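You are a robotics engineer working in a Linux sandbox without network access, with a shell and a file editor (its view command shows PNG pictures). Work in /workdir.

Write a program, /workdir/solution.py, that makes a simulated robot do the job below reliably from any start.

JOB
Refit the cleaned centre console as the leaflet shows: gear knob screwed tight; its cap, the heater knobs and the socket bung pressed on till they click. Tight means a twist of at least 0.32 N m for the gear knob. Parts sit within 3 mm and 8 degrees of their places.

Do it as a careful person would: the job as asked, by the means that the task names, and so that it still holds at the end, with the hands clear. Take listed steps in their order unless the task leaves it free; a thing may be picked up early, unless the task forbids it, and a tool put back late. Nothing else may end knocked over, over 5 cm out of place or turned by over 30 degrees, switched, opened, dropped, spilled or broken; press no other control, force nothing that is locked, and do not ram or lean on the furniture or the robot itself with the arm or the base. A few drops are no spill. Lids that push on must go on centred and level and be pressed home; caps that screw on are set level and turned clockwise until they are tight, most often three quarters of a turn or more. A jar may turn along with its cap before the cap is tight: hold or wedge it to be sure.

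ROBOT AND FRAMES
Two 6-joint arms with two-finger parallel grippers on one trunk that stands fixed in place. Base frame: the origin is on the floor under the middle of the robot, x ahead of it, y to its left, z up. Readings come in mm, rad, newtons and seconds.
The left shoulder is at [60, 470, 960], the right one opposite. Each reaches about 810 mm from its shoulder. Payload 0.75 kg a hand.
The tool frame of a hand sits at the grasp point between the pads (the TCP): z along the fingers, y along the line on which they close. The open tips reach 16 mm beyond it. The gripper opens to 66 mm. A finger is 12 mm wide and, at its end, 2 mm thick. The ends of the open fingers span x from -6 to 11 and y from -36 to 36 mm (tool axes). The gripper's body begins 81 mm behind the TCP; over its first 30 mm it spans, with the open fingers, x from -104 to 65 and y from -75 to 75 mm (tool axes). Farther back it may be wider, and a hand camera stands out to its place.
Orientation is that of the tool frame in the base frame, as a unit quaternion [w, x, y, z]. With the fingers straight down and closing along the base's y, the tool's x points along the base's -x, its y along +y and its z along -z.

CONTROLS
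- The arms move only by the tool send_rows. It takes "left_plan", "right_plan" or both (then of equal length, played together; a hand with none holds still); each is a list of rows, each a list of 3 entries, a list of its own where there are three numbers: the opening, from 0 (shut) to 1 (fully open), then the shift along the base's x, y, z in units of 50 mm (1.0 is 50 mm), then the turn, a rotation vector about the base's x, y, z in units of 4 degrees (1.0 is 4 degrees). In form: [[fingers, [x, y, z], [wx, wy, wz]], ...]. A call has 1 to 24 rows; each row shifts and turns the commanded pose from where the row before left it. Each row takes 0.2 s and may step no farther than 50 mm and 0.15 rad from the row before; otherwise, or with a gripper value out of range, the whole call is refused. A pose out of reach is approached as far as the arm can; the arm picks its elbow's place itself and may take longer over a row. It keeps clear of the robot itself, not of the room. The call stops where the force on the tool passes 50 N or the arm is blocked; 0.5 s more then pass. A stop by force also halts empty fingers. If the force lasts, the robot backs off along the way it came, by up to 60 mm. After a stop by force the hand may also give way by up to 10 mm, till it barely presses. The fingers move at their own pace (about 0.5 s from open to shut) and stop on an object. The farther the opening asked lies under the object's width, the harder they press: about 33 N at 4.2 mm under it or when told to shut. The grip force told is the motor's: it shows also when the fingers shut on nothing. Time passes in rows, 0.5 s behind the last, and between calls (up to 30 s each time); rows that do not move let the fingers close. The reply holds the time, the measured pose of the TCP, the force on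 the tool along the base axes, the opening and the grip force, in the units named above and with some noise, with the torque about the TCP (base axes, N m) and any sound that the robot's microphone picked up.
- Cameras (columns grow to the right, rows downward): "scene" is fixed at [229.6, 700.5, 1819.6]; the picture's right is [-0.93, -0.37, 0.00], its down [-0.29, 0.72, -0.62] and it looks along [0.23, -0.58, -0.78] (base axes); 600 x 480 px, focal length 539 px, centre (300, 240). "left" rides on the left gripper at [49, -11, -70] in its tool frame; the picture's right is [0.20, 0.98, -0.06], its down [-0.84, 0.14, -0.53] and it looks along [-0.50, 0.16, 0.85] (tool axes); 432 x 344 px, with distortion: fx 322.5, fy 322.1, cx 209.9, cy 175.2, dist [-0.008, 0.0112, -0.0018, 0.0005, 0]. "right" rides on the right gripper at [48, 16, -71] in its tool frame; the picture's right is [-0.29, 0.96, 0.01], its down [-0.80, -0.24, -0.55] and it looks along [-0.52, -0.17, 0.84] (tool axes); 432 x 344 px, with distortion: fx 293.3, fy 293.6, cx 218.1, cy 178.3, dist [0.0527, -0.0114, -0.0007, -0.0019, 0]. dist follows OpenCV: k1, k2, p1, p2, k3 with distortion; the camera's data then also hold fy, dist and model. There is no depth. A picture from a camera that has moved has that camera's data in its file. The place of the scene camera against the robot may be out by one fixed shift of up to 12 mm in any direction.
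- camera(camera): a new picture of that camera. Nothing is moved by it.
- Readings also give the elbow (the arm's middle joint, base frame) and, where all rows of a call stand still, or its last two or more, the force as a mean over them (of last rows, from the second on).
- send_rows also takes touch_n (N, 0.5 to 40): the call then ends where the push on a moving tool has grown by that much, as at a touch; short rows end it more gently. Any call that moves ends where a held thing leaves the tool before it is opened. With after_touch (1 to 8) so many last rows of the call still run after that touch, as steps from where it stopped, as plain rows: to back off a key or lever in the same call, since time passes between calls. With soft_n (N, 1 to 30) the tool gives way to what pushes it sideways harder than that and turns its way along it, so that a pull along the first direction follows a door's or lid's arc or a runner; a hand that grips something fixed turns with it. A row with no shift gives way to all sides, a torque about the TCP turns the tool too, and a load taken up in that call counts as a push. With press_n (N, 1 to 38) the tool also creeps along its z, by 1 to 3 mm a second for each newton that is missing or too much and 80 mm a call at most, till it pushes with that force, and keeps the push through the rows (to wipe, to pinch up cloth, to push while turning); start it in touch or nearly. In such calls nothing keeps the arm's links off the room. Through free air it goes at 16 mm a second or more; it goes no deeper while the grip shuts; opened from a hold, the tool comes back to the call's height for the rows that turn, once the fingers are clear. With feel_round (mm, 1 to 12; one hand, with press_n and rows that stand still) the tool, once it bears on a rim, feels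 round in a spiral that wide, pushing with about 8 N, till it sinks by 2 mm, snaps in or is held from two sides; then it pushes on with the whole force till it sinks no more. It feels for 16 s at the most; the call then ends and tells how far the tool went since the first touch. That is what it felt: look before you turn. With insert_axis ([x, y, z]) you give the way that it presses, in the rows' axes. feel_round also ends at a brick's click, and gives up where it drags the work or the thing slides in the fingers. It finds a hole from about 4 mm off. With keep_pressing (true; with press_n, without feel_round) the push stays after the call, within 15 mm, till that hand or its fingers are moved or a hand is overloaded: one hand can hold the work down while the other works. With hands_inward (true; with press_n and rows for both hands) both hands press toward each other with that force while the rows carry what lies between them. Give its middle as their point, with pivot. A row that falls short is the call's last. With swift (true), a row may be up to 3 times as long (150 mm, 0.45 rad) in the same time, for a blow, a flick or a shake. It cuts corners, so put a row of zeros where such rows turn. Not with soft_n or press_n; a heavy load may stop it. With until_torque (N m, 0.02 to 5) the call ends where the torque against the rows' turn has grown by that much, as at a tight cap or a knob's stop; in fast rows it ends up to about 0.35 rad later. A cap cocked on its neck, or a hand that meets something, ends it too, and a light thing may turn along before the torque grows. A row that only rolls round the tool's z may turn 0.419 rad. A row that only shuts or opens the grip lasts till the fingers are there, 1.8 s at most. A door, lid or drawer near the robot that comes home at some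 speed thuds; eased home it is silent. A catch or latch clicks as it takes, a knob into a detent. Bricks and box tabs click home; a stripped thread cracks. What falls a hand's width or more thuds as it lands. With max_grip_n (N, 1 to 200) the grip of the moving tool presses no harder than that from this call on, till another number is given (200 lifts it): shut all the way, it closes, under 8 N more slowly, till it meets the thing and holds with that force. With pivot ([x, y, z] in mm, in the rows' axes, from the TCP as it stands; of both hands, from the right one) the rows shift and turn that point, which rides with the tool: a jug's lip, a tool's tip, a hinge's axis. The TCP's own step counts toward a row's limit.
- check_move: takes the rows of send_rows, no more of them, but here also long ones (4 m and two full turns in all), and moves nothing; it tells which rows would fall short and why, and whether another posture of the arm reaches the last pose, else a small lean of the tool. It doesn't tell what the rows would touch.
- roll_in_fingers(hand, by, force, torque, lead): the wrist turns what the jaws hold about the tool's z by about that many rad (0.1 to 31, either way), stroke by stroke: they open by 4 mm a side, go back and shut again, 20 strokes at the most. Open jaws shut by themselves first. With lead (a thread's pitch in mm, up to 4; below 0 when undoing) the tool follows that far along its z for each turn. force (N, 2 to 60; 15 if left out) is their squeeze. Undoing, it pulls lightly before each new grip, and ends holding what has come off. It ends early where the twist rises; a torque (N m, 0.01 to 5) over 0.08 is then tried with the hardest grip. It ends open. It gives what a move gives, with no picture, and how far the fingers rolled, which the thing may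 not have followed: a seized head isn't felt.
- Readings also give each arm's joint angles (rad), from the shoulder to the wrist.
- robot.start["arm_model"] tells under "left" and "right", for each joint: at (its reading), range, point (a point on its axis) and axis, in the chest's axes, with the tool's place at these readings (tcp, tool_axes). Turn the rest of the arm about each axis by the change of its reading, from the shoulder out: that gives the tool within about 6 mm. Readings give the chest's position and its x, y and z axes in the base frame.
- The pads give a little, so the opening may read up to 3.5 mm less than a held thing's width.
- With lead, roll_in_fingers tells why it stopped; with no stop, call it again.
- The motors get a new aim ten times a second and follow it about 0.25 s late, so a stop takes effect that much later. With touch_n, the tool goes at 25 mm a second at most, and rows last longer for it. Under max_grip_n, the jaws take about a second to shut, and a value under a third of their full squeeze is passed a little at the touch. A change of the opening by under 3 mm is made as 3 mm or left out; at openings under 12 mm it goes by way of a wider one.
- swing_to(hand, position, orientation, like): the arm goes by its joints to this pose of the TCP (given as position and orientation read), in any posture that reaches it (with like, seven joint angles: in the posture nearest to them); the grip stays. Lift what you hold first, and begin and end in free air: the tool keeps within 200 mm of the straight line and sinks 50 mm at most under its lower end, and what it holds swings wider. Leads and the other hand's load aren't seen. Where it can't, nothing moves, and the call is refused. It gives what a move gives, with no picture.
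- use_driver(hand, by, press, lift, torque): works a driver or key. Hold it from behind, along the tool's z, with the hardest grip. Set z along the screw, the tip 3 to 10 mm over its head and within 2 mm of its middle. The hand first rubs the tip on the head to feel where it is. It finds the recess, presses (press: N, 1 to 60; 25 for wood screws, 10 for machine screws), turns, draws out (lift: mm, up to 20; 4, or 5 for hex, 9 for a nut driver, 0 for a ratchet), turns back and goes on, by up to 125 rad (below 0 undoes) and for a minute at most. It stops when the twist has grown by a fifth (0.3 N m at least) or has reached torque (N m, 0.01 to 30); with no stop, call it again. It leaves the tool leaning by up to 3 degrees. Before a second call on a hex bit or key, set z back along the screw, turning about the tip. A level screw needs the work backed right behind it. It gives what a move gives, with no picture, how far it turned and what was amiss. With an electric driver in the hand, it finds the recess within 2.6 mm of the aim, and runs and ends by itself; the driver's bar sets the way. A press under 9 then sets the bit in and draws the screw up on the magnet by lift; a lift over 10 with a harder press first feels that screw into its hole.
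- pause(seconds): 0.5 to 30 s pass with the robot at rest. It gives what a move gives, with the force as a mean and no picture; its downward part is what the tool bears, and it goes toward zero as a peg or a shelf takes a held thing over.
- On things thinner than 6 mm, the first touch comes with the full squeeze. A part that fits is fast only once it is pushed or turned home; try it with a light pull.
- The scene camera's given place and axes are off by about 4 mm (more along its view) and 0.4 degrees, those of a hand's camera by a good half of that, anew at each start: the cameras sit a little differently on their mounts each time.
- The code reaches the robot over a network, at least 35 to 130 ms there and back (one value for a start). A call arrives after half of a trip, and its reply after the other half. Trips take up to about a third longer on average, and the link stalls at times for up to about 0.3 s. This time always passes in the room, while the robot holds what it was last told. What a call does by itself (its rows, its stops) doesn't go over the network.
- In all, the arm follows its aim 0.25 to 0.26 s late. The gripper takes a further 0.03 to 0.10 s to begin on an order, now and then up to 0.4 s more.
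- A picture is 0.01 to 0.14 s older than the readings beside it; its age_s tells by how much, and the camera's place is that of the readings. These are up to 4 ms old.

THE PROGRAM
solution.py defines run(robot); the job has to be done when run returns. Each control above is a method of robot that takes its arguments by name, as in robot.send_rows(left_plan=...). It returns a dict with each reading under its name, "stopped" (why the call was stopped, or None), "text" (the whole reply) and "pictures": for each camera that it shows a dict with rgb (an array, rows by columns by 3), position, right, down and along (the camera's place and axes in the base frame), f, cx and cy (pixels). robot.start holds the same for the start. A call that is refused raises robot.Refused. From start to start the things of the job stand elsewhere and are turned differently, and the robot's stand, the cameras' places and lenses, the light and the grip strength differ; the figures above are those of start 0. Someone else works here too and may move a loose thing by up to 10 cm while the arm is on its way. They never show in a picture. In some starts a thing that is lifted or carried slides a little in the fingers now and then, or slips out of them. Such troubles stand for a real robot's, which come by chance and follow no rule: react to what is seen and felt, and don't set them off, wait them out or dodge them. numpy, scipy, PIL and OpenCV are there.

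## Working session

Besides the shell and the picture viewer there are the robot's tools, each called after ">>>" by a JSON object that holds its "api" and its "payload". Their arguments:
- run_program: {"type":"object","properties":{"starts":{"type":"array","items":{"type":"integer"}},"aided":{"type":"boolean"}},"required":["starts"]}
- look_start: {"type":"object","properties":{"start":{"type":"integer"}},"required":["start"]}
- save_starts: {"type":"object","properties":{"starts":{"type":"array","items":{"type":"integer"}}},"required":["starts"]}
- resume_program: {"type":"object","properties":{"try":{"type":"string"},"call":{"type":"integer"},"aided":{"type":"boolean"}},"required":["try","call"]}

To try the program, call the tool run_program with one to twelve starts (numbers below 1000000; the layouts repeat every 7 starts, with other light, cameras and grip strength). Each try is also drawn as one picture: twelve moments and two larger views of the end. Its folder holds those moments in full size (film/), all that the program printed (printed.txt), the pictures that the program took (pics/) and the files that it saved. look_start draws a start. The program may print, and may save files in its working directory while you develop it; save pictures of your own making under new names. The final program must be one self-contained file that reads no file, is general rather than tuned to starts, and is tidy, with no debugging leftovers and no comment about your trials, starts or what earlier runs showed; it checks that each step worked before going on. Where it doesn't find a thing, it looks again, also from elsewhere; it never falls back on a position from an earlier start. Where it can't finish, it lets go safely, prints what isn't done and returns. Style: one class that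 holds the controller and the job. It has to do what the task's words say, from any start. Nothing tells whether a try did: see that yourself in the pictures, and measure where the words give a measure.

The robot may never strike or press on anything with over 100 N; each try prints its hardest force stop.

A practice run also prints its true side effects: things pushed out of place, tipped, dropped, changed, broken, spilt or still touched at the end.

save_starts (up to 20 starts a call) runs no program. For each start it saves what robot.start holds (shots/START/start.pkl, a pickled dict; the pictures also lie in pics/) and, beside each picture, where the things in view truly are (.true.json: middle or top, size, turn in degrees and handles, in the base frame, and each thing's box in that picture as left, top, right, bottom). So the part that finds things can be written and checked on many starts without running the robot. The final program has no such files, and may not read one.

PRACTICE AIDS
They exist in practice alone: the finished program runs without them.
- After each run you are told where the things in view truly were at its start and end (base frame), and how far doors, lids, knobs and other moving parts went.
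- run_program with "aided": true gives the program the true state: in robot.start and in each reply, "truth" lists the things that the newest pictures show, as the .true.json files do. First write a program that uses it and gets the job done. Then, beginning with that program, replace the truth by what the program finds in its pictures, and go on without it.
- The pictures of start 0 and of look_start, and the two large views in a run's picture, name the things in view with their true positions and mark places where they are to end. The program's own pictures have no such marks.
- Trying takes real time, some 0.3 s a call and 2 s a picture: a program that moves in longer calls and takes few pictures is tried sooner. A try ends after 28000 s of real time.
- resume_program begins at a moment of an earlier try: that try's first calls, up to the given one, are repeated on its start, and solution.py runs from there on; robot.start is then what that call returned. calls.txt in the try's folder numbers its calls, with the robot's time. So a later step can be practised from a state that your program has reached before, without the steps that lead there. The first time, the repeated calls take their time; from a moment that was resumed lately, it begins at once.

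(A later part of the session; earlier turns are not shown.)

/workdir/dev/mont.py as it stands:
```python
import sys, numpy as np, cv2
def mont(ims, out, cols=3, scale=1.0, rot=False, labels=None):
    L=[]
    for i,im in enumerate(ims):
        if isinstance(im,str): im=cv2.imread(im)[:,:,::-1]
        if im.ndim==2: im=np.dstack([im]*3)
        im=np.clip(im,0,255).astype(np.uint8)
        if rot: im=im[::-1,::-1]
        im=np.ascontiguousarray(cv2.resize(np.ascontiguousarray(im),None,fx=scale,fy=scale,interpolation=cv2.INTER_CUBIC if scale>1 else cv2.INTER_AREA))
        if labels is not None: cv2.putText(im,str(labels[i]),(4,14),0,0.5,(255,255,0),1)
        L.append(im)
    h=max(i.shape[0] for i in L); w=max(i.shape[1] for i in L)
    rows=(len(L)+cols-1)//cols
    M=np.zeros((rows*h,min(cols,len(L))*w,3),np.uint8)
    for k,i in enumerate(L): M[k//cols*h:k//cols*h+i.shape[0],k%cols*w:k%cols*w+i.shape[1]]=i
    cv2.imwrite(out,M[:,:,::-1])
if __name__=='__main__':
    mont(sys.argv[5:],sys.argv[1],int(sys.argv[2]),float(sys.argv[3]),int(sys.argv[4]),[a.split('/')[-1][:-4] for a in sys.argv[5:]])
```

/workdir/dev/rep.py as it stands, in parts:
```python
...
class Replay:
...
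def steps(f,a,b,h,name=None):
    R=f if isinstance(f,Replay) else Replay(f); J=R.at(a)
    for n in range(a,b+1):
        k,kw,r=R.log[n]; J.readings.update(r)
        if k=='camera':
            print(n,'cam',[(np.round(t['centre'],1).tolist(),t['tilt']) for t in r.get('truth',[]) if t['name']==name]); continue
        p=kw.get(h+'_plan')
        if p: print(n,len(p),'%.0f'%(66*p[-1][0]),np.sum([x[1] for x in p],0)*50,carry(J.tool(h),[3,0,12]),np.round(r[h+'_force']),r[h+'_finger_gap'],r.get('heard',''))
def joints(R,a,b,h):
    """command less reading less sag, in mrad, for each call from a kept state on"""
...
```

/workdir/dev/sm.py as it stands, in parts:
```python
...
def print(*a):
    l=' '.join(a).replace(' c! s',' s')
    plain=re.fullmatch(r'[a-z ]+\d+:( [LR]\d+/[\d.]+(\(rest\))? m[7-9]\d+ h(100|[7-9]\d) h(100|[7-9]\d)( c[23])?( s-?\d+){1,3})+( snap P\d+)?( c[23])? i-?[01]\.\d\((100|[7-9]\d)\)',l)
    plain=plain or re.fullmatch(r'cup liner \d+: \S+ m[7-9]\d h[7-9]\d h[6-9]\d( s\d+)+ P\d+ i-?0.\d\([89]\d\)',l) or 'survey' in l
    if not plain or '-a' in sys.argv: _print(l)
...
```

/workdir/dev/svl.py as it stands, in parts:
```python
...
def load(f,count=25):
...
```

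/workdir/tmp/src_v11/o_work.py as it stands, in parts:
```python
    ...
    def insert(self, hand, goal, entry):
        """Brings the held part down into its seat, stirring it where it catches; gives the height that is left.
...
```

```bash
cd /workdir && cat dev/rep.py && python - <<'E'
import pickle, numpy as np
np.set_printoptions(precision=2, suppress=True, linewidth=200)
L=pickle.load(open('runs/049_start153/log.pkl','rb'))
for n in range(832,853):
    name,kw,r=L[n]
    T=[t for t in r.get('truth',[]) if t['name'] in('gear knob','centre console','gaiter collar')]
    print(n,name,len(kw.get('right_plan',[])),r['clock'],np.array(r['right_position']),np.array(r['right_force']),np.array(r['right_ft_torque']),r['right_finger_gap'],r.get('heard'),[(t['name'],t['centre'],t['tilt']) for t in T])
E
for d in runs/049_* runs/047_* runs/044_*; do echo $d $(grep ' turn ' $d/trace.txt | head -1 | cut -c1-110); done
```

```text
"""helpers to go through a recorded try offline"""
import sys,pickle,time,glob
sys.path[:0]=['/workdir','/workdir/dev']
from solution import *
import solution as S
from mont import mont
from lib import draw, gn
class Replay:
    def __init__(s,folder):
        s.folder=folder; s.log=pickle.load(open(f'/workdir/runs/{folder}/log.pkl','rb')); s.states=pickle.load(open(f'/workdir/runs/{folder}/states.pkl','rb'))
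        s.trace=open(f'/workdir/runs/{folder}/trace.txt').read().split('\n')
    def at(s,n,after=False):
        """the controller as kept last before (or first after) call n, with the readings of call n"""
        J=object.__new__(ConsoleFitter); ks=sorted(s.states)
        k=min([k for k in ks if k>=n] or ks[-1:]) if after else max([k for k in ks if k<=n] or ks[:1])
        vars(J).update(pickle.loads(s.states[k]))
        for p in J.parts: p.kind=[k for k in KINDS if k.name==p.kind.name][0]
        for _,_,r in s.log[max(0,n-8):n+1]: J.readings.update(r)
        J.robot=Record(log=s.log[:n+1],camera=lambda camera: s.log[n][2]); return J
    def view(s,n,after=False):
        J=s.at(n,after); return J,J.look(s.log[n][1]['camera'])
class Player:
    def __init__(s,log,n): s.all=log; s.log=log[:n+1]
    def __getattr__(s,name):
        def call(**kw):
            e=s.all[len(s.log)]; assert e[0]==name,(len(s.log),e[0],name); s.log.append(e); return e[2]
        return call
def steps(f,a,b,h,name=None):
    R=f if isinstance(f,Replay) else Replay(f); J=R.at(a)
    for n in range(a,b+1):
        k,kw,r=R.log[n]; J.readings.update(r)
        if k=='camera':
            print(n,'cam',[(np.round(t['centre'],1).tolist(),t['tilt']) for t in r.get('truth',[]) if t['name']==name]); continue
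        p=kw.get(h+'_plan')
        if p: print(n,len(p),'%.0f'%(66*p[-1][0]),np.sum([x[1] for x in p],0)*50,carry(J.tool(h),[3,0,12]),np.round(r[h+'_force']),r[h+'_finger_gap'],r.get('heard',''))
def joints(R,a,b,h):
    """command less reading less sag, in mrad, for each call from a kept state on"""
    J=R.at(a); C=J.arms[h].command.copy(); last=J.angles(h)
    for n in range(a+1,b+1):
        k,kw,r=R.log[n]; J.readings.update(r); p=kw.get(h+'_plan')
        if not p: continue
        for x in p: C[:3,3]+=np.array(x[1])*50; C[:3,:3]=Rotation.from_rotvec(np.array(x[2])*4*DEG).as_matrix()@C[:3,:3]
        q=J.angles(h); print(n,len(p),'dq',np.round((q-last)*1000).astype(int),'err',np.round((arm_angles(h,C)-q+joint_give(q,ARM_WEIGHTS))*1000).astype(int),carry(J.tool(h),[3,0,3]).round(1),np.round(r[h+'_force']).astype(int),r[h+'_finger_gap']); last=q
runs/049_start149 turn 743 -35 [-0.1 0.4 68.2] [-10. -13. 3.] [14, 15, 16] 45.0
runs/049_start150 turn 1029 -120 [ 1.1 0.2 66.6] [-10. -9. 5.] [11, 10, 11, 15, 10, 17, 14, 18] 40.3
runs/049_start151 turn 800 -25 [-0. 0.1 67.5] [ -6. -11. 4.] [10, 14] 40.7
runs/049_start152 turn 794 -25 [ 0.9 -0.2 66.5] [-10. -14. 2.] [16, 16] 41.2
runs/049_start153 turn 845 -30 [-0.5 1.8 69.3] [-11. -15. 2.] [13, 16] 39.1
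runs/049_start154 turn 913 -36 [ 0.2 -0.7 68.9] [ -8. -11. 3.] [18, 19, 14] 46.0
runs/049_start155 turn 729 -25 [ 1.1 0.4 68. ] [ -8. -12. 6.] [22, 20] 41.4
runs/049_start156 turn 794 -25 [-0.6 -0.6 67.6] [-10. -12. 0.] [8, 13] 45.0
runs/049_start157 turn 974 -80 [ 0.3 1. 67.4] [-17. -13. 5.] [11, 13, 12, 11, 18, 18] 39.5
runs/049_start158 turn 907 -25 [ 0.1 -0.1 67.5] [ -8. -12. 4.] [11, 15] 41.1
runs/049_start159 turn 813 -29 [ 0.3 -0.3 66.3] [ -9. -12. 4.] [16, 20] 41.2
runs/049_start160 turn 838 -30 [ 0.8 -0.4 67.4] [-10. -14. 4.] [14, 15] 39.2
runs/047_start120 turn 742 -30 [ 0.5 0.6 67.3] [-11. -16. 5.] [18, 19] 41.7
runs/047_start126 turn 833 -35 [-0.2 0.6 69.1] [ -7. -10. -0.] [15, 16, 13] 45.4
runs/047_start127 turn 730 -25 [-0.1 -0.3 67.9] [-10. -15. 4.] [20, 17] 41.6
runs/047_start128 turn 750 -25 [ 0.6 0.4 67.7] [-14. -14. 3.] [13, 10] 45.0
runs/047_start129 turn 1056 -75 [ 0.7 0.4 67.3] [-13. -11. 4.] [12, 14, 12, 14, 15] 40.6
runs/047_start130
runs/047_start131 turn 852 -25 [-0.4 0.6 66.7] [-3. -6. 2.] [13, 14] 40.2
runs/047_start132 turn 779 -35 [ 0.2 0.4 67.7] [-12. -16. 4.] [17, 14, 13] 39.4
runs/047_start133 turn 873 -35 [-0.1 2.1 69.9] [-10. -13. 5.] [11, 15, 12] 45.8
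runs/047_start134 turn 823 -30 [ 0.1 0.4 67.9] [-10. -14. 5.] [18, 15] 41.6
runs/047_start135 turn 774 -25 [-0. -0.6 67.6] [-11. -13. 3.] [10, 13] 45.0
runs/047_start136 turn 976 -85 [ 0.5 0.4 67.2] [-14. -11. 5.] [11, 14, 12, 13, 17, 8] 40.3
runs/044_start114 turn 803 -26 [ 0.3 1.9 68. ] [-12. -13. 2.] [11, 12] 45.1
runs/044_start115 turn 995 -85 [-0.2 0.5 67.3] [-14. -10. 3.] [13, 15, 14, 16, 13, 17] 40.3
runs/044_start116 turn 817 -25 [ 0.9 -0.4 67.1] [ -8. -13. 4.] [9, 12] 40.7
runs/044_start117 turn 768 -24 [-0.1 -0.2 65.8] [-10. -14. 1.] [12, 17] 41.5
runs/044_start118 turn 824 -35 [-0.1 0.2 67.8] [ -8. -12. 5.] [13, 14, 18] 39.2
runs/044_start119 turn 848 -25 [ 0.2 1.4 68.9] [-10. -13. 2.] [18, 14] 45.9
runs/044_start120
runs/044_start121 turn 743 -25 [ 0.3 -0.7 67.8] [-7. -7. 2.] [11, 18] 44.8
runs/044_start122 turn 1022 -85 [ 0.7 1.4 67.7] [-15. -11. 4.] [11, 13, 10, 12, 12, 17] 40.3
runs/044_start123 turn 836 -25 [-0.9 0.2 66.8] [ -8. -12. 7.] [14, 12] 41.0
runs/044_start124 turn 772 -25 [ 0.2 0.4 66.4] [ -6. -10. 2.] [11, 15] 41.4
runs/044_start125 turn 844 -40 [ 0.1 -1.5 67.8] [-10. -15. 1.] [14, 18, 23] 39.9Traceback (most recent call last):
  File "<stdin>", line 7, in <module>
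KeyError: 'clock'
```

```bash
cd /workdir && awk '/PART heater knob/{c++} c>=1' runs/049_start150/trace.txt | cut -c1-200 | head -60
```

```text
PART heater knob 618 clock 858.0
  route 618 left lean 40 cost 7.4 entry 10.4 [588.9 -26.8 777.7] 2.1s
    measure 621 True [-0.9 -2.7  1.1  0.1  0.1 -0. ] 0.86 0.86 0.30 seen 1.00 TRUE-est [-0.6 -0.4 -0.3] tilt 0
    creep 629 True 7 -0.0 [ 0.2 -0.2  0. ]
    hold 632 True [ 0.1  0.1  0.7  0.1 -0.2  0. ] 0.70 0.72 0.72 seen 0.68 gap 31.0/31.2 TRUE-est [-0.8  0.4 -0.6] tilt 0
    hold 636 True [-0.  -0.   0.  -0.  -0.2 -0. ] 0.83 0.85 0.85 seen 0.68 gap 31.0/31.2 TRUE-est [-0.3  0.3 -0. ] tilt 1
    console 636 True [ 0.1 -0.3 -0.2] sup 0.92 n 102 
    creep 642 True 5 -0.4 [-0.2 -0.6  0. ]
    sink 648 6 left 1.7 [ 1.7 -0.6] [-18.  16.  10.]
    insert 648 left 1.7
    press 659 dz -0.8 [ 24. -23.  22.]
    console 667 False [0. 0. 0.] sup 0.29 n 74 
    console 671 False [0. 0. 0.] sup 0.40 n 212 
    console 675 True [ -2.1 108.1   0. ] sup 0.88 n 395 SLID
    console 679 False [0. 0. 0.] sup 0.76 n 11 
    console 683 True [-0.3 -0.   0.1] sup 0.93 n 451 
    console 687 True [ 0.1 -0.2 -0. ] sup 0.74 n 199 
    inspect 687 inf [11.6 96.7  1.6] lean 1 0.09 0.10 0.95 0.95 0.95 0.56 seen 1.00 TRUE-est [-97.   -3.8   0.3] tilt 0
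  SEARCH 687 [585.5 -23.8 779. ]
    cand 1 heater knob 4703 0.42@[725 252 754]/80 0.39@[715 236 754]/82 0.38@[719 100 749]/75
    cand 5 heater knob 6645 0.68@[486 -30 801]/168 0.62@[492 -26 793]/177 0.62@[486 -28 788]/0
  found 701 [485.7 -29.1 801.1] tilt 166 TRUE-est [ 0.5  0.7 -3.3] tilt 0
  route 701 left lean -132 cost 20.9 entry 0.0 [440.4 239.5 750.8] 3.6s
    measure 706 True [  6.2   6.4  19.7   0.  174.7  10.2] 0.62 0.38 0.56 0.51 0.37 0.57 seen 1.00 TRUE-est [-5.6 -7.5 -4.6] tilt 0
  route 706 right lean 16 cost 1.1 entry 10.4 [488.2 -27.9 777.3] 0.2s
    measure 711 True [ 6.5 -6.1 -4.9 -0.   0.   0. ] 0.68 0.70 0.71 0.62 0.70 0.43 seen 1.00 TRUE-est [-1.4 -0.   0.8] tilt 0
    creep 717 True 5 0.1 [-0.3  0.2 -0.1]
    hold 720 True [ 0.2 -0.   0.3  0.   0.1 -0. ] 0.31 0.22 0.63 0.60 0.25 0.27 seen 0.67 gap 31.6/31.2 TRUE-est [-1.3 -0.3  0.8] tilt 0
    hold 723 True [ 0. -0.  0.  0.  0. -0.] 0.31 0.51 0.62 0.61 0.23 0.21 seen 0.65 gap 31.6/31.2 TRUE-est [-1.1  0.5  0.3] tilt 7
    console 723 True [-0.2 -0.5 -0. ] sup 0.94 n 35 
    creep 733 True 9 -1.7 [-0.2 -0.1  0. ]
    sink 740 7 left 1.0 [1.3 0.4] [ 0.  0. 12.]
    insert 740 left 1.0
      ! 746 None snap
    press 746 dz -2.8 [-7. -7. 27.]
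    console 753 True [ 0.1 -0.5  0. ] sup 0.91 n 77 
    inspect 753 0.5 [-0.5  1.2  0.5] lean 0 0.95 0.95 0.93 0.93 0.94 0.36 seen 1.00 TRUE-est [-0.1 -0.4  0.4] tilt 0
PART heater knob 753 clock 1043.6
  route 753 left lean 12 cost 1.2 entry 10.4 [395.1 -42.6 777.2] 0.2s
    measure 756 True [-0.9 -2.   0.7  0.1 -0.  -0. ] 0.95 0.95 0.95 seen 1.00 TRUE-est [-0.3 -1.3 -0.6] tilt 0
    creep 763 True 6 -0.5 [0.6 0.  0.1]
    hold 766 True [-0.4  0.  -0.1  0.  -0.4 -0. ] 0.96 0.97 0.97 seen 0.65 gap 31.0/31.2 TRUE-est [ 0.6 -1.4 -0.9] tilt 0
    hold 769 True [-0.   0.   0.   0.  -0.1 -0. ] 0.87 0.87 0.87 seen 0.65 gap 31.0/31.2 TRUE-est [ 0.2 -0.4  0.7] tilt 1
    console 769 True [ 0.6 -0.4 -0. ] sup 0.86 n 313 
    creep 772 True 2 0.7 [-0.5 -0.6  0. ]
    sink 777 5 left 9.6 [ 1.8 -1.1] [ 3. -5. 14.]
    sink 781 2 left 0.4 [1.2 0.3] [-6.  9. 10.]
    insert 781 left 0.4
      ! 787 None snap
    press 787 dz -1.4 [-2.  4. 26.]
    console 794 True [-0.5 -0.4 -0. ] sup 0.90 n 610 
    inspect 794 0.2 [0.8 1.3 0.2] lean 0 0.95 0.95 0.93 0.93 0.93 0.55 seen 1.00 TRUE-est [0.2 0.8 0.7] tilt 0
PART cup liner 794 clock 1092.8
  route 794 right lean 0 cost 1.3 entry 34.1 [ 519.3 -284.3  743.5] 0.3s
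    measure 798 True [-1.3  0.8 -4.5 -0.2 -0.1  0. ] 0.69 0.50 0.34 seen 0.93 TRUE-est [-2.7  1.7  5.6] tilt 0
    creep 807 True 8 -0.3 [ 0.3 -0.7 -0. ]
    hold 810 True [ 1.9  0.5  3.9  1.8 -0.8 -0. ] 0.17 0.80 0.69 seen 0.69 gap 27.9/33.3 TRUE-est [-1.4  1.7  2.5] tilt 2
    hold 813 True [-0.5  0.2  2.2  0.1 -0.4  0. ] 0.76 0.91 0.57 seen 0.70 gap 27.9/33.3 TRUE-est [-1.1 -0.1  0.2] tilt 0
    console 813 True [-0.3 -0.8  0.1] sup 0.97 n 74 
    creep 818 True 4 1.1 [0.6 0.3 0. ]
```

```bash
cd /workdir && python - <<'E'
import sys; sys.path.insert(0,'dev')
from rep import *
R=Replay('049_start150')
steps(R,636,668,'left','centre console')
joints(R,636,666,'left')
for n in (648,659): print(np.round(R.log[n][2]['left_joint angles'],2))
R=Replay('049_start153')
steps(R,832,853,'right','gear knob')
for n in range(843,849): print(n, R.log[n][2]['right_joint angles'], R.log[n][2]['right_ft_torque'])
E
```

```text
636 cam [([523.0, -180.0, 791.0], 0)]
637 1 0 [-1.21  0.15 -4.92] [590.69 -24.74 807.51] [-16.  15.   2.] 31.0 
638 1 0 [-0.92 -1.29 -3.55] [589.58 -26.31 803.52] [-9.  8.  2.] 31.0 
639 1 0 [-0.12 -0.42 -1.32] [590.56 -27.73 804.44] [1. 0. 2.] 31.0 
640 1 0 [-0.55  0.57 -2.63] [587.96 -27.81 800.17] [-16.  16.   3.] 31.0 
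641 1 0 [0.98 0.41 0.41] [588.1  -28.   800.03] [-16.  16.   3.] 31.0 
642 1 0 [0.91 0.51 0.31] [589.35 -27.62 800.9 ] [-8.  9.  2.] 31.0 
643 1 0 [ 0.13  0.31 -3.61] [590.28 -26.86 798.41] [-15.  16.   4.] 31.0 
644 1 0 [-0.39 -0.05 -3.75] [590.75 -27.55 797.9 ] [-0.  0.  4.] 31.0 
645 1 0 [-0.56  0.34 -4.11] [590.56 -27.1  793.57] [ 5. -3.  2.] 31.0 
646 1 0 [ 0.   0.  -3.5] [590.24 -26.94 789.97] [-5.  5.  4.] 31.0 
647 1 0 [ 0.   0.  -3.5] [590.75 -27.44 789.89] [-6.  7.  4.] 31.0 
648 1 0 [ 0.   0.  -3.5] [591.03 -27.56 790.09] [-18.  16.  10.] 31.0 
649 2 0 [ 0. -0.  0.] [591.03 -27.66 790.09] [-18.  17.  10.] 31.0 
650 2 0 [ -2.62   2.63 -10.36] [592.26 -28.69 790.03] [-7.  8.  9.] 31.0 
651 2 0 [ -2.73   2.78 -10.4 ] [592.44 -28.67 789.9 ] [ 2. -2. 13.] 31.0 
652 2 0 [ -2.85   2.87 -10.33] [592.43 -28.64 789.81] [ 9. -6. 16.] 31.0 
653 2 0 [ -2.97   3.   -10.24] [592.18 -28.45 789.78] [10. -8. 17.] 31.0 
654 2 0 [ -3.09   3.1  -10.07] [591.53 -28.19 789.43] [ 8. -7. 18.] 31.0 
655 2 0 [ -3.24   3.23 -10.3 ] [591.53 -28.19 789.43] [ 9. -7. 17.] 31.0 
656 2 0 [-3.31  3.32 -9.83] [591.4  -28.2  789.47] [ 23. -22.  19.] 31.0 
657 2 0 [-3.42  3.47 -9.75] [591.1  -27.83 789.54] [ 29. -26.  20.] 31.0 
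658 2 0 [-3.53  3.52 -9.6 ] [591.16 -27.8  789.53] [ 28. -26.  20.] 31.0 
659 2 0 [-3.65  3.64 -9.54] [590.83 -27.49 789.43] [ 24. -23.  22.] 31.0 
660 2 0 [ 7.27 -7.3  25.39] [587.76 -25.32 789.93] [ 21. -20.  16.] 31.0 
661 2 0 [ 6.5  -6.55 25.76] [586.03 -23.88 790.07] [ 16. -16.   9.] 31.0 
662 2 0 [ 2.11 -2.13  9.14] [586.01 -23.84 790.07] [ 14. -14.   8.] 31.0 
663 2 0 [ 1.61 -1.63  7.31] [585.99 -23.8  790.06] [ 17. -14.   6.] 31.0 
664 3 45 [0. 0. 0.] [583.68 -21.4  785.21] [10. -8.  7.] 44.6 
665 5 45 [-29.59  21.81  24.78] [546.86   2.5  785.73] [ 15. -14.  -5.] 45.3 
666 7 66 [-3.93 11.58  4.24] [539.29  12.81 787.69] [ 12. -13.  -6.] 66.0 
667 cam [([499.0, -157.0, 791.0], 0)]
668 9 66 [ -98.41 -114.67   27.24] [447.73 -96.92 825.4 ] [-9. 17.  2.] 66.0 
637 1 dq [ 0  9  0 10  0 -8] err [ -6  17 -19  -5  11   2] [586.5 -20.7 814.4] [-16  15   2] 31.0
638 1 dq [ -2  14 -16  -3   8  -3] err [ -4   8   0 -15  -6  15] [585.5 -22.3 810.5] [-9  8  2] 31.0
639 1 dq [ 0  2 -3  0 -8 -1] err [ -4   9   3 -17  -2  19] [586.4 -23.7 811.3] [1 0 2] 31.0
640 1 dq [  1   5  -1 -17   8  10] err [-5  6  5  0 -8  8] [583.9 -23.8 807.1] [-16  16   3] 31.0
641 1 dq [ -1   5 -11   4   9   0] err [ -4   1  17   4 -19   1] [584.1 -24.  807. ] [-16  16   3] 31.0
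642 1 dq [ 1 -2  4  5 -7 -2] err [ -4   3  13   8 -14  -4] [585.3 -23.6 807.8] [-8  9  2] 31.0
643 1 dq [ 0  4  1 10 -6 -5] err [ -4   4  13   0 -14  -2] [586.2 -22.9 805.3] [-15  16   4] 31.0
644 1 dq [-1  4 -6  2 -1 -3] err [ -3   5  20  -4 -18   2] [586.6 -23.5 804.8] [0 0 4] 31.0
645 1 dq [ -1   0  16   4 -20  -4] err [ -3  11   5 -10   0   7] [586.4 -23.1 800.5] [ 5 -3  2] 31.0
646 1 dq [ 0  4  5  1 -9 -1] err [ -3  13   0 -10   3   8] [586.1 -22.9 796.9] [-5  5  4] 31.0
647 1 dq [ 0  1  1 -1 -7  2] err [-3 18  0 -9  3  6] [586.6 -23.4 796.8] [-6  7  4] 31.0
648 1 dq [ 0  2 -4  0  3  1] err [-3 22  4 -8 -5  5] [586.8 -23.5 797. ] [-18  16  10] 31.0
649 2 dq [ 0  1 -1  0  1  0] err [-3 22  5 -8 -6  5] [586.8 -23.6 797. ] [-18  17  10] 31.0
650 2 dq [  3   9 -17 -17   4  14] err [ -6  22  28   9  -3 -10] [588.1 -24.6 796.9] [-7  8  9] 31.0
651 2 dq [ 0  3 -6  4  4 -4] err [-5 29 39  5 -1 -6] [588.3 -24.6 796.7] [ 2 -2 13] 31.0
652 2 dq [ 0 -4  9 -1 -9 -1] err [-6 43 36  5 14 -6] [588.3 -24.5 796.6] [ 9 -6 16] 31.0
653 2 dq [ -1  -6  14   4 -11  -3] err [-5 58 28  2 32 -2] [588.  -24.4 796.6] [10 -8 17] 31.0
654 2 dq [ -2 -10  25   7 -21  -8] err [-3 78  9 -6 59  6] [587.3 -24.1 796.2] [ 8 -7 18] 31.0
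655 2 dq [0 0 0 0 0 0] err [-3 88 15 -7 66  5] [587.3 -24.1 796.2] [ 9 -7 17] 31.0
656 2 dq [ 1 -4  9 -4 -9  1] err [ -4 102  11  -3  81   5] [587.1 -24.1 796.2] [ 23 -22  19] 31.0
657 2 dq [-1 -5 11  4 -8 -5] err [ -3 117   6  -6  96  10] [586.8 -23.7 796.3] [ 29 -26  20] 31.0
658 2 dq [ 0 -1  4  2 -4 -1] err [ -3 127   8  -9 107  11] [586.9 -23.7 796.3] [ 28 -26  20] 31.0
659 2 dq [ 0 -2  3  0  0 -2] err [ -3 139  11  -9 113  13] [586.5 -23.4 796.2] [ 24 -23  22] 31.0
660 2 dq [  0 -20  36  -2  -9   6] err [ -3 116  -6  -5  91   5] [583.5 -21.2 796.7] [ 21 -20  16] 31.0
661 2 dq [ -1 -13  26   7 -11  -7] err [ -1  87 -14  -9  71  11] [581.8 -19.8 796.9] [ 16 -16   9] 31.0
662 2 dq [ 0 -2  5  1 -6  0] err [ -1  75 -13 -10  66  11] [581.7 -19.8 796.8] [ 14 -14   8] 31.0
663 2 dq [ 0 -2  5  1 -6 -1] err [ -1  65 -13 -11  63  11] [581.7 -19.7 796.8] [ 17 -14   6] 31.0
664 3 dq [ 0  0 11  4  4 -4] err [ -1  65 -24 -15  58  15] [579.4 -17.4 792.1] [10 -8  7] 44.6
665 5 dq [ -12 -166  304    1  -71   -2] err [  4  19   5 -10  25  18] [543.    6.2 793. ] [ 15 -14  -5] 45.3
666 7 dq [  3 -56 112   2 -71  -2] err [ 10  19  -6 -14  33  23] [535.4  16.6 794.8] [ 12 -13  -6] 66.0
[ 0.78  1.18  0.    0.61 -0.06  0.61 -0.09]
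[ 0.78  1.16  0.    0.66 -0.05  0.56 -0.08]
832 cam [([530.0, -2.0, 869.0], 1)]
833 1 0 [ 4.65 -1.13  6.43] [531.94   3.12 870.64] [-11. -10.  -3.] 39.4 
834 1 0 [ 1.03  0.86 -2.56] [532.64   5.06 871.86] [-12. -12.  -0.] 39.4 
835 1 0 [ 0.59 -0.39 -4.03] [534.71   5.4  870.94] [-6. -5.  1.] 39.4 
836 1 0 [-0.69 -0.65 -4.12] [535.73   5.16 867.32] [-11. -11.  -0.] 39.4 
837 1 0 [-1.35 -0.51 -2.3 ] [535.06   5.15 865.95] [1. 2. 3.] 39.4 
838 1 0 [-0.9 -0.5 -0.6] [533.14   3.39 862.01] [-8. -6.  1.] 39.4 
839 1 0 [ 0.28  0.53 -3.15] [532.69   3.22 861.55] [-13. -11.   0.] 39.4 
840 1 0 [ 0.53  0.59 -3.01] [533.86   4.61 859.9 ] [0. 0. 4.] 39.4 
841 1 0 [ 0.   0.  -3.5] [534.7    5.96 858.89] [6. 8. 9.] 39.1 
842 1 0 [-0.53 -0.86 -4.11] [534.59   5.87 858.87] [ 6.  8. 10.] 39.1 
843 1 0 [-0.51 -0.86 -4.09] [534.59   5.86 858.77] [ 2.  4. 10.] 39.1 
844 3 0 [-3.67  5.54  5.69] [535.84   4.61 859.14] [ -9. -10.   5.] 39.1 
845 3 0 [0.04 0.57 1.23] [536.42   3.54 859.32] [-11. -15.   2.] 39.1 
846 1 0 [ 3.5   2.82 15.6 ] [537.4    3.93 863.78] [-12. -17.  -0.] 39.1 
847 3 66 [0. 0. 0.] [539.05   5.55 864.93] [8. 9. 2.] 66.1 
848 16 66 [  3.53  -9.05 -10.12] [533.4    9.02 864.74] [-15. -12.   1.] 66.1 
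849 cam [([730.0, 80.0, 749.0], 74)]
850 1 66 [-0.79 -0.71 -4.23] [533.3    9.1  861.75] [-16. -13.   0.] 66.1 
851 1 66 [-0.75 -0.76 -2.49] [531.7    7.89 856.51] [-3. -2. -0.] 66.1 
852 3 0 [0. 0. 0.] [530.63   6.85 855.09] [-14. -10.  -1.] 0.0 
853 3 54 [0. 0. 0.] [530.93   6.43 854.66] [-12.  -8.  -1.] 53.6 
843 [0.796, 0.909, 0.0, 0.841, 0.028, 0.848, -0.082] [-0.23, 0.31, -0.1]
844 [0.84, 0.927, 0.0, 0.799, -0.159, 0.892, 0.3] [0.06, -0.03, 0.13]
845 [0.881, 0.974, 0.0, 0.709, -0.319, 0.991, 0.642] [0.04, -0.15, 0.16]
846 [0.881, 0.977, 0.0, 0.691, -0.319, 1.005, 0.644] [0.09, -0.01, 0.09]
847 [0.881, 0.977, 0.0, 0.688, -0.323, 0.995, 0.644] [-0.11, 0.21, 0.0]
848 [0.654, 0.995, 0.0, 0.735, 0.606, 1.007, -1.114] [-0.06, -0.05, -0.11]
```

```bash
cd /workdir && cat src/e_arm.py src/k_control.py
```

```text
# ---------------------------------------------------------------- the arms

SHOULDERS = {"left": np.array([60.0, 470.0, 960.0]), "right": np.array([60.0, -470.0, 960.0])}
TRUNK_HALF, TRUNK_TOP = (185, 700), 838.0  # with the margin that the robot keeps
BENCH_MIDDLE = np.array([530.0, 0.0, 740.0])  # only where the first search is centred
ELBOW_AHEAD, UPPER_ARM, FOREARM, HAND = 60.0, 300.0, 300.0, 199.8
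LOWEST_ANGLES = np.array([-2.0, -1.2, 0.56, -1.6, 0.1, -2.9])
HIGHEST_ANGLES = np.array([2.0, 1.24, 2.7, 1.6, 2.1, 2.9])
JOINT_PLAY = np.array([4.5, 13.5, 7.5, 2.8, 2.5, 4.2]) / 1000
JOINT_STIFFNESS = np.array([300, 300, 300, 80, 80, 80]) * 1000.0
ARM_WEIGHTS = (14.3, 4.9, 2.2)
FULL_GAP = 66.0
# Ways to reach out: how far the fingers lean, and by how many mm they stop short of a part's middle.
STRETCHES = [(lean * DEG, short) for lean in np.r_[0:44:4, 44:57:2] for short in range(0, 15 if lean > 50 else 1, 2)]
# Ways in which a part may have moved in the fingers: degrees about the pads and about its axis, and mm downward.
SLIDES = ((0, 0, 0), (0, -8, 0), (0, 8, 0), (0, 0, 10), (-15, 0, 0), (15, 0, 0), (0, 0, 20), (-30, 0, 0), (30, 0, 0))


def arm_frames(hand, angles):
    """The poses of elbow, wrist and tool at the angles of waist, shoulder, elbow, forearm, wrist pitch and roll."""
    shoulder = shift(*SHOULDERS[hand]) @ turn_z(angles[0]) @ turn_y(angles[1])
    elbow = shoulder @ shift(ELBOW_AHEAD, 0, UPPER_ARM) @ turn_y(angles[2])
    wrist = elbow @ shift(z=FOREARM) @ turn_z(angles[3]) @ turn_y(angles[4]) @ turn_z(angles[5])
    return elbow, wrist, wrist @ shift(z=HAND)


def arm_pose(hand, angles):
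    return arm_frames(hand, angles)[2]


def joint_give(angles, weights):
    """How far each joint gives under weights (N) that hang at the elbow, the wrist and the tool."""
    energy = [np.array(arm_frames("left", angles + 1e-4 * step))[:, 2, 3] @ weights for step in np.eye(7, 6)]
    return (energy[6] - energy[:6]) / 1e-4 / JOINT_STIFFNESS


def arm_angles(hand, pose):
    """The joint angles for a pose of the tool; out of reach, those of the stretched arm."""
    wrist = pose[:3, 3] - HAND * pose[:3, 2] - SHOULDERS[hand]
    upper, crank = np.hypot(ELBOW_AHEAD, UPPER_ARM), np.arctan2(ELBOW_AHEAD, UPPER_ARM)
    bend = np.arccos(np.clip((wrist @ wrist - upper ** 2 - FOREARM ** 2) / (2 * upper * FOREARM), -1, 1))
    waist = np.arctan2(wrist[1], wrist[0])
    shoulder = (np.arctan2(norm(wrist[:2]), wrist[2]) - crank
                - np.arctan2(FOREARM * np.sin(bend), upper + FOREARM * np.cos(bend)))
    m = (turn_z(waist) @ turn_y(shoulder + bend + crank)).T @ pose
    return np.array([waist, shoulder, bend + crank, np.arctan2(m[1, 2], m[0, 2]), np.arccos(np.clip(m[2, 2], -1, 1)),
                     np.arctan2(m[2, 1], -m[2, 0])])


def true_pose(hand, angles, errors):
    """Where the tool truly is at read angles; errors: six of the joints, then a shift of the arm's base."""
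    return shift(*errors[6:9]) @ arm_pose(hand, angles + errors[:6])


def leaning_tool(point, heading, lean):
    """The tool at a point, fingers down but leaning so that they point towards the heading; they close level."""
    return shift(*point) @ turn_z(heading) @ turn_y(-lean) @ FINGERS_DOWN


def bearing(hand, point):
    return np.arctan2(point[1] - SHOULDERS[hand][1], point[0] - SHOULDERS[hand][0])


def rows_between(first, second, opening):
    """Rows of allowed length that take the commanded pose from the first to the second."""
    travel = second[:3, 3] - first[:3, 3]
    turn = first[:3, :3] @ as_step(inverse(first) @ second)[3:]
    count = int(max(norm(travel) / 48, norm(turn) / 0.145)) + 1
    return [[float(opening), (travel / (50 * count)).tolist(), (turn / (4 * DEG * count)).tolist()]] * count


def gripper_balls(gap):
    """Balls (middle and radius, in the tool's frame) that stand for the fingers, the camera and the gripper's body."""
    back = np.array([0, 4, 9, 15, 22, 30, 40, 52, 66, 82.0])
    fingers = [np.column_stack([x, side * (gap / 2 + y), 16 - back, 0 * back]) for side in (-1, 1)
               for x in (-1.8 - 0.36 * back, np.minimum(8.1 + 0.21 * back, 26)) for y in (0.1 * back, 2 + 0.44 * back)]
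    camera = [(x, y, -73, 10) for x in (40, 55) for y in (-24, -8, 8, 24)]
    body = [(x, y, z, 12) for x in np.linspace(-93, 54, 10) for y in np.linspace(-64, 64, 9) for z in (-92, -112, -132)
            if z == -92 or x in (-93, 54) or abs(y) == 64]
    return np.vstack(fingers + [camera, body])


def block(pose, half, top, corner=0.0):
    """An upright obstacle: a rounded rectangle up to a height."""
    return np.array([*pose[:2, 3], yaw_of(pose), half[0] - corner, half[1] - corner, corner, top])


def block_distances(blocks, points):
    """How far each point is from the nearest block."""
    x, y, yaw, half_x, half_y, corner, top = np.array(blocks).T[:, :, None]
    dx, dy = points[:, 0] - x, points[:, 1] - y
    along = np.abs(dx * np.cos(yaw) + dy * np.sin(yaw)) - half_x
    across = np.abs(dy * np.cos(yaw) - dx * np.sin(yaw)) - half_y
    aside = np.hypot(np.maximum(along, 0), np.maximum(across, 0)) + np.minimum(np.maximum(along, across), 0) - corner
    above = points[:, 2] - top
    return (np.hypot(np.maximum(aside, 0), np.maximum(above, 0)) + np.minimum(np.maximum(aside, above), 0)).min(0)


# ---------------------------------------------------------------- self-calibration
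# The estimate holds, for each arm, nine errors (see true_pose) and six of its camera's mount, then
# the console's x, y, z and yaw and the scale of all things.

ARM_ERRORS = {"left": slice(0, 9), "right": slice(15, 24)}
MOUNT_ERRORS = {"left": slice(9, 15), "right": slice(24, 30)}
ARM_DOUBT = [0.8 * DEG, 0.45 * DEG, 0.45 * DEG, 3 * DEG, 2 * DEG, 3.5 * DEG, 5, 5, 4, 3, 3, 4] + [0.25 * DEG] * 3
FIRST_DOUBT = np.array(2 * ARM_DOUBT + [25, 25, 25, 3 * DEG, 0.06])
SLIDING = np.diag([0] * 30 + [1, 1, 0, 1 / 150, 0]) ** 2


def console_pose(estimate):
    return shift(*estimate[30:33]) @ turn_z(estimate[33])


def foreseen(sighting, estimate):
    """The pose in which a hand's camera should see its fingers or the console, at the size it was sought."""
    camera = as_pose(estimate[MOUNT_ERRORS[sighting.hand]]) @ sighting.mount
    if sighting.angles is None:
        return inverse(camera)
    tool = true_pose(sighting.hand, sighting.angles, estimate[ARM_ERRORS[sighting.hand]])
    pose = inverse(tool @ camera) @ console_pose(estimate)
    pose[:3, 3] *= sighting.scale / estimate[34]
    return pose


def linearised(sighting, estimate):
    """How far a sighting is from what is foreseen, and how the latter follows the estimate."""
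    back = inverse(foreseen(sighting, estimate))
    jacobian = np.zeros((6, len(estimate)))
    for index in np.r_[ARM_ERRORS[sighting.hand], MOUNT_ERRORS[sighting.hand], 30:35]:
        nudged = estimate.copy()
        nudged[index] += 1e-5
        jacobian[:, index] = as_step(back @ foreseen(sighting, nudged)) / 1e-5
    return as_step(back @ sighting.pose), jacobian


def updated(estimate, doubt, sighting, about):
    """One step of a Kalman filter, linearised about a given estimate."""
    miss, jacobian = linearised(sighting, about)
    doubt = doubt + SLIDING * sighting.slide ** 2
    gain = np.linalg.solve(jacobian @ doubt @ jacobian.T + sighting.noise, jacobian @ doubt).T
    keep = np.eye(len(estimate)) - gain @ jacobian
    doubt = keep @ doubt @ keep.T + gain @ sighting.noise @ gain.T
    return estimate + gain @ (miss - jacobian @ (estimate - about)), doubt


# ---------------------------------------------------------------- the controller and the job

class ConsoleFitter:
    """Drives both arms and refits the console."""

    def __init__(self, robot):
        self.robot = robot
        self.readings = dict(robot.start)
        self.first_estimate = np.array([0.0] * 30 + [0, 0, 0, 0, 1])
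        self.estimate, self.doubt = self.first_estimate.copy(), np.diag(FIRST_DOUBT ** 2)
        self.sightings = []
        self.slide = 0.0
        self.sounds = ""
        self.parts = []
        self.fixtures = [block(np.eye(4), TRUNK_HALF, TRUNK_TOP)]
        self.screens = []
        self.ground = np.empty((0, 3))
        self.arms = {}
        for hand in SHOULDERS:
            mount = inverse(self.read_pose(hand)) @ make_view(robot.start["pictures"][hand]).stated
            self.arms[hand] = Record(command=self.felt_command(hand), heading=np.zeros(6), gap=FULL_GAP, mount=mount,
                                     greys=[], balks=[], part=None, hold=None, grip=None, origin=None, parked=False)

    # ------------------------------------------------------------ what is known

    @property
    def scale(self):
        return self.estimate[34]

    @property
    def table(self):
        return self.estimate[32] - CONSOLE_HEIGHT * self.scale

    @property
    def clicked(self):
        return self.sounds.rfind("snap") > self.sounds.rfind("pop")

    def bench(self, margin=0):
        return block(np.eye(4), (2000, 2000), self.table + margin)

    def on_console(self, x=0.0, y=0.0, z=0.0):
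        return console_pose(self.estimate) @ shift(x * self.scale, y * self.scale, z * self.scale)

    def read_pose(self, hand):
        pose = shift(*self.readings[hand + "_position"])
        pose[:3, :3] = Rotation.from_quat(np.roll(self.readings[hand + "_orientation"], -1)).as_matrix()
        return pose

    def angles(self, hand):
        return arm_angles(hand, self.read_pose(hand))

    def gap(self, hand):
        return self.readings[hand + "_finger_gap"]

    def push(self, hand):
        return self.readings[hand + "_force"][2]

    def felt_command(self, hand):
        """About the commanded pose that holds the soft arm where it is, with the push that it has."""
        return arm_pose(hand, self.angles(hand) - joint_give(self.angles(hand), ARM_WEIGHTS - self.push(hand) * UP))

    def tool(self, hand, angles=None):
        """The tool's true pose, now or at these read angles."""
        return true_pose(hand, self.angles(hand) if angles is None else angles, self.estimate[ARM_ERRORS[hand]])

    def angles_for(self, hand, pose):
        """The angles that are read when the tool truly is at this pose."""
        errors = self.estimate[ARM_ERRORS[hand]]
        return arm_angles(hand, shift(*-errors[6:]) @ pose) - errors[:6]

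    def mount(self, hand):
        return as_pose(self.estimate[MOUNT_ERRORS[hand]]) @ self.arms[hand].mount

    def reaches(self, hand, pose):
        angles = self.angles_for(hand, pose)
        return bool(np.all((angles > LOWEST_ANGLES) & (angles < HIGHEST_ANGLES - 0.05)))

    def skin(self, part, pose=None):
        return carry(part.pose if pose is None else pose, part.kind.skin * self.scale)

    def lying(self, kind, tilt, spin=0.0):
        """The pose of a part that rests on the ground with some tilt, its middle over the origin."""
        pose = turn_y(tilt) @ turn_z(spin) @ shift(z=-kind.height * self.scale / 2)
        return shift(z=-carry(pose, kind.skin * self.scale)[:, 2].min()) @ pose if tilt else turn_z(spin)

    def obstacles(self, ignored=None):
        """Blocks for everything that stands on the table."""
        lever = self.on_console(LEVER_X, 0, LEVER_TOP)
        blocks = self.fixtures + [block(self.on_console(), CONSOLE_HALF * self.scale, self.estimate[32], 12),
                                  block(lever, (6, 6), lever[2, 3], 6)]
        for y in (-SPINDLE_Y, SPINDLE_Y):
            spindle = self.on_console(HEATER_X, y, SPINDLE_TOP)
            blocks.append(block(spindle, (4, 4), spindle[2, 3], 4))
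        for part in self.parts:
            if not (part is ignored or part.lost or any(part is arm.part for arm in self.arms.values())):
                middle = part.pose @ shift(z=part.kind.height * self.scale / 2)
                half = np.hypot(part.kind.half, toppled(middle) * part.kind.height / 2) * self.scale
                blocks.append(block(middle, half, self.skin(part)[:, 2].max(), half[0] * part.kind.round))
        return blocks

    def room(self, pose, balls, blocks):
        """The least distance of balls that ride on the tool from the blocks."""
        return (block_distances(blocks, carry(pose, balls[:, :3])) - balls[:, 3]).min()

    # ------------------------------------------------------------ moving

    def send(self, hand, commands):
        """Takes the commanded pose through these poses; tells whether all rows ran and the arm went with them."""
        arm, rows = self.arms[hand], []
        for command in commands:
            rows += rows_between(arm.command, command, arm.gap / FULL_GAP)
            arm.command = command
        arm.parked = False
        for first in range(0, len(rows), 24):
            reply = self.robot.send_rows(**{hand + "_plan": rows[first:first + 24]})
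            self.readings.update(reply)
            self.sounds += reply.get("heard", "")
            if reply["stopped"]:
                arm.command = self.read_pose(hand)
                return False
        felt = self.felt_command(hand)
        held_back = norm((felt - arm.command)[:3, 3]) > 40 + abs(self.push(hand))
        if held_back and "out of reach" not in self.readings["text"]:
            arm.command = felt
            return False
        return True

    def follow(self, hand, path, learn=0.7, press=0.0):
        """Goes through joint angles, leading each joint by its sag and friction; a miss is made up next time."""
        arm, commands = self.arms[hand], []
        start = last = self.angles(hand)
        for angles in path:
            moves = np.abs(angles - last) > 0.0006
            arm.heading = np.where(moves, np.sign(angles - last), arm.heading)
            last = np.where(moves, angles, last)
            sag = joint_give(angles, ARM_WEIGHTS - press * UP)
            commands.append(arm_pose(hand, angles - sag + JOINT_PLAY * arm.heading))
        done = self.send(hand, commands)
        if done:
            reached = self.read_pose(hand)
            meant = arm_pose(hand, self.angles(hand) + learn * (path[-1] - self.angles(hand)) * (last != start))
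            missed = as_step(inverse(meant) @ reached)
            arm.command = arm.command @ as_pose(missed / max(1, norm(missed[:3]) / 8, norm(missed[3:]) / 0.04))
        return done

    def glide(self, hand, goal, pace=10.0, learn=0.7):
        """Goes straight to a pose, by so many mm a row."""
        start = self.tool(hand)
        step = as_step(inverse(start) @ goal)
        count = int(max(norm(step[:3]), 200 * norm(step[3:])) / pace) + 1
        path = [self.angles_for(hand, blend(start, goal, (n + 1) / count)) for n in range(count)]
        return self.follow(hand, path, learn)

    def miss(self, hand, goal, way, point=(0, 0, 12)):
        """How far a point that rides on the tool still has to go along a way, and how far it is to the side."""
        offset = carry(self.tool(hand), point) - carry(goal, point)
        return -offset @ way, offset - (offset @ way) * way

    def swung(self, hand, way, aside):
        """The commanded pose moved across a way by the wrist alone, whose joints stick least."""
        x, y, _ = np.linalg.solve(np.column_stack([self.tool(hand)[:3, :2], way]), aside) / HAND
        return self.arms[hand].command @ shift(z=-HAND) @ as_pose([0, 0, 0, -y, x, 0]) @ shift(z=HAND)

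    def nudge(self, hand, way, length, aside=(0, 0, 0)):
        return self.send(hand, [shift(*way * length) @ self.swung(hand, way, aside)])

    def stir(self, hand, radius):
        """Takes the fingertips once round a small level circle."""
        commands = [self.swung(hand, -UP, point) for point in circle(0, 0, 0, radius, 8)[:, :3]]
        return self.send(hand, commands + [self.arms[hand].command])

    def creep(self, hand, goal, way, point=(0, 0, 12), within=0.8):
        """Goes the last millimetres to a pose in small, corrected steps; tells whether it got there."""
        spare = self.miss(hand, goal, way, point)[0] + 9
        for _ in range(12):
            ahead, aside = self.miss(hand, goal, way, point)
            blocked = self.push(hand) > 20 or spare < (0 if self.push(hand) > 6 else -8)
            if blocked or ahead < 1.2 and norm(aside) < within or ahead < -2.5:
                break
            length = np.clip(0.6 * ahead, 1.5, 6) if ahead > 1.2 else 0
            spare -= length
            if not self.nudge(hand, way, length, -0.6 * aside * (norm(aside) > 0.4)):
                return False
        return self.miss(hand, goal, way, point)[0] < 3

    def lean_on(self, hand, rest, force):
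        """Presses down with about this force, from a commanded pose at which the tool just touches."""
        angles = arm_angles(hand, rest) + joint_give(self.angles(hand), (0, 0, force))
        return self.send(hand, [arm_pose(hand, angles)] * 2)

    def ease(self, hand):
        """Takes the push off, but not so far that the hand would pull."""
        for _ in range(7):
            if self.push(hand) > 7:
                self.lean_on(hand, self.arms[hand].command, max(0.9 * (5 - self.push(hand)), -10))

    def unload(self, hand):
        """Takes the push off till the tool begins to rise."""
        self.ease(hand)
        start = self.tool(hand)[2, 3]
        for _ in range(8):
            if self.tool(hand)[2, 3] > start + 0.4 or not self.nudge(hand, UP, 2):
                break

    def raised(self, hand, pose, height):
        """The pose lifted to a height, and drawn towards the shoulder as far as the arm's reach needs."""
        pose = shift(z=max(height - pose[2, 3], 0)) @ pose
        inward = shift(*3 * unit((SHOULDERS[hand] - pose[:3, 3])[:2]))
        for _ in range(80):
            if self.angles_for(hand, pose)[2] > LOWEST_ANGLES[2] - 0.03:
                break
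            pose = inward @ pose
        return pose

    def travel(self, hand, goal):
        """Goes to a pose by the lowest way that keeps well clear of everything."""
        for other, arm in self.arms.items():
            if other != hand and not arm.parked:
                self.park(other)
        return self.hop(hand, goal)

    def hop(self, hand, goal):
        arm, start = self.arms[hand], self.tool(hand)
        balls = gripper_balls(max(arm.gap, self.gap(hand)))
        if arm.part:
            balls = np.vstack([balls, np.pad(self.skin(arm.part, arm.hold), ((0, 0), (0, 1)))])
        blocks = self.obstacles() + [self.bench()]
        ends = [(pose[:3, 3], self.room(pose, balls, blocks) - 4) for pose in (start, goal)]
        for height in min(start[2, 3], goal[2, 3]) + np.arange(0, 226, 25):
            stops = [self.angles_for(hand, pose) for pose in
                     (start, self.raised(hand, start, height), self.raised(hand, goal, height), goal)]
            path = []
            for first, second in zip(stops, stops[1:]):
                step = as_step(inverse(self.tool(hand, first)) @ self.tool(hand, second))
                count = int(max(norm(step[:3]) / 28, norm(step[3:]) / 0.1) + 1.5)
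                path += [first + (second - first) * np.sin(np.pi / 2 * (n + 1) / count) ** 2 for n in range(count)]
            if all(self.room(pose, balls, blocks) > min(25, *(gap + 0.15 * norm(pose[:3, 3] - at) for at, gap in ends))
                   for pose in (self.tool(hand, angles) for angles in path)):
                break
        return self.follow(hand, path, learn=0.5)

    def park(self, hand):
        """Takes an arm out of the other's way and out of the scene camera's view."""
        point = SHOULDERS[hand] * [1, 1.2, 1] + [250, 0, 70]
        self.hop(hand, leaning_tool(point, 0, 0))
        self.arms[hand].parked = True

    def set_gap(self, hand, gap):
        arm = self.arms[hand]
        arm.gap = float(np.clip(gap, 0, FULL_GAP))
        self.send(hand, [arm.command] * 3)
```

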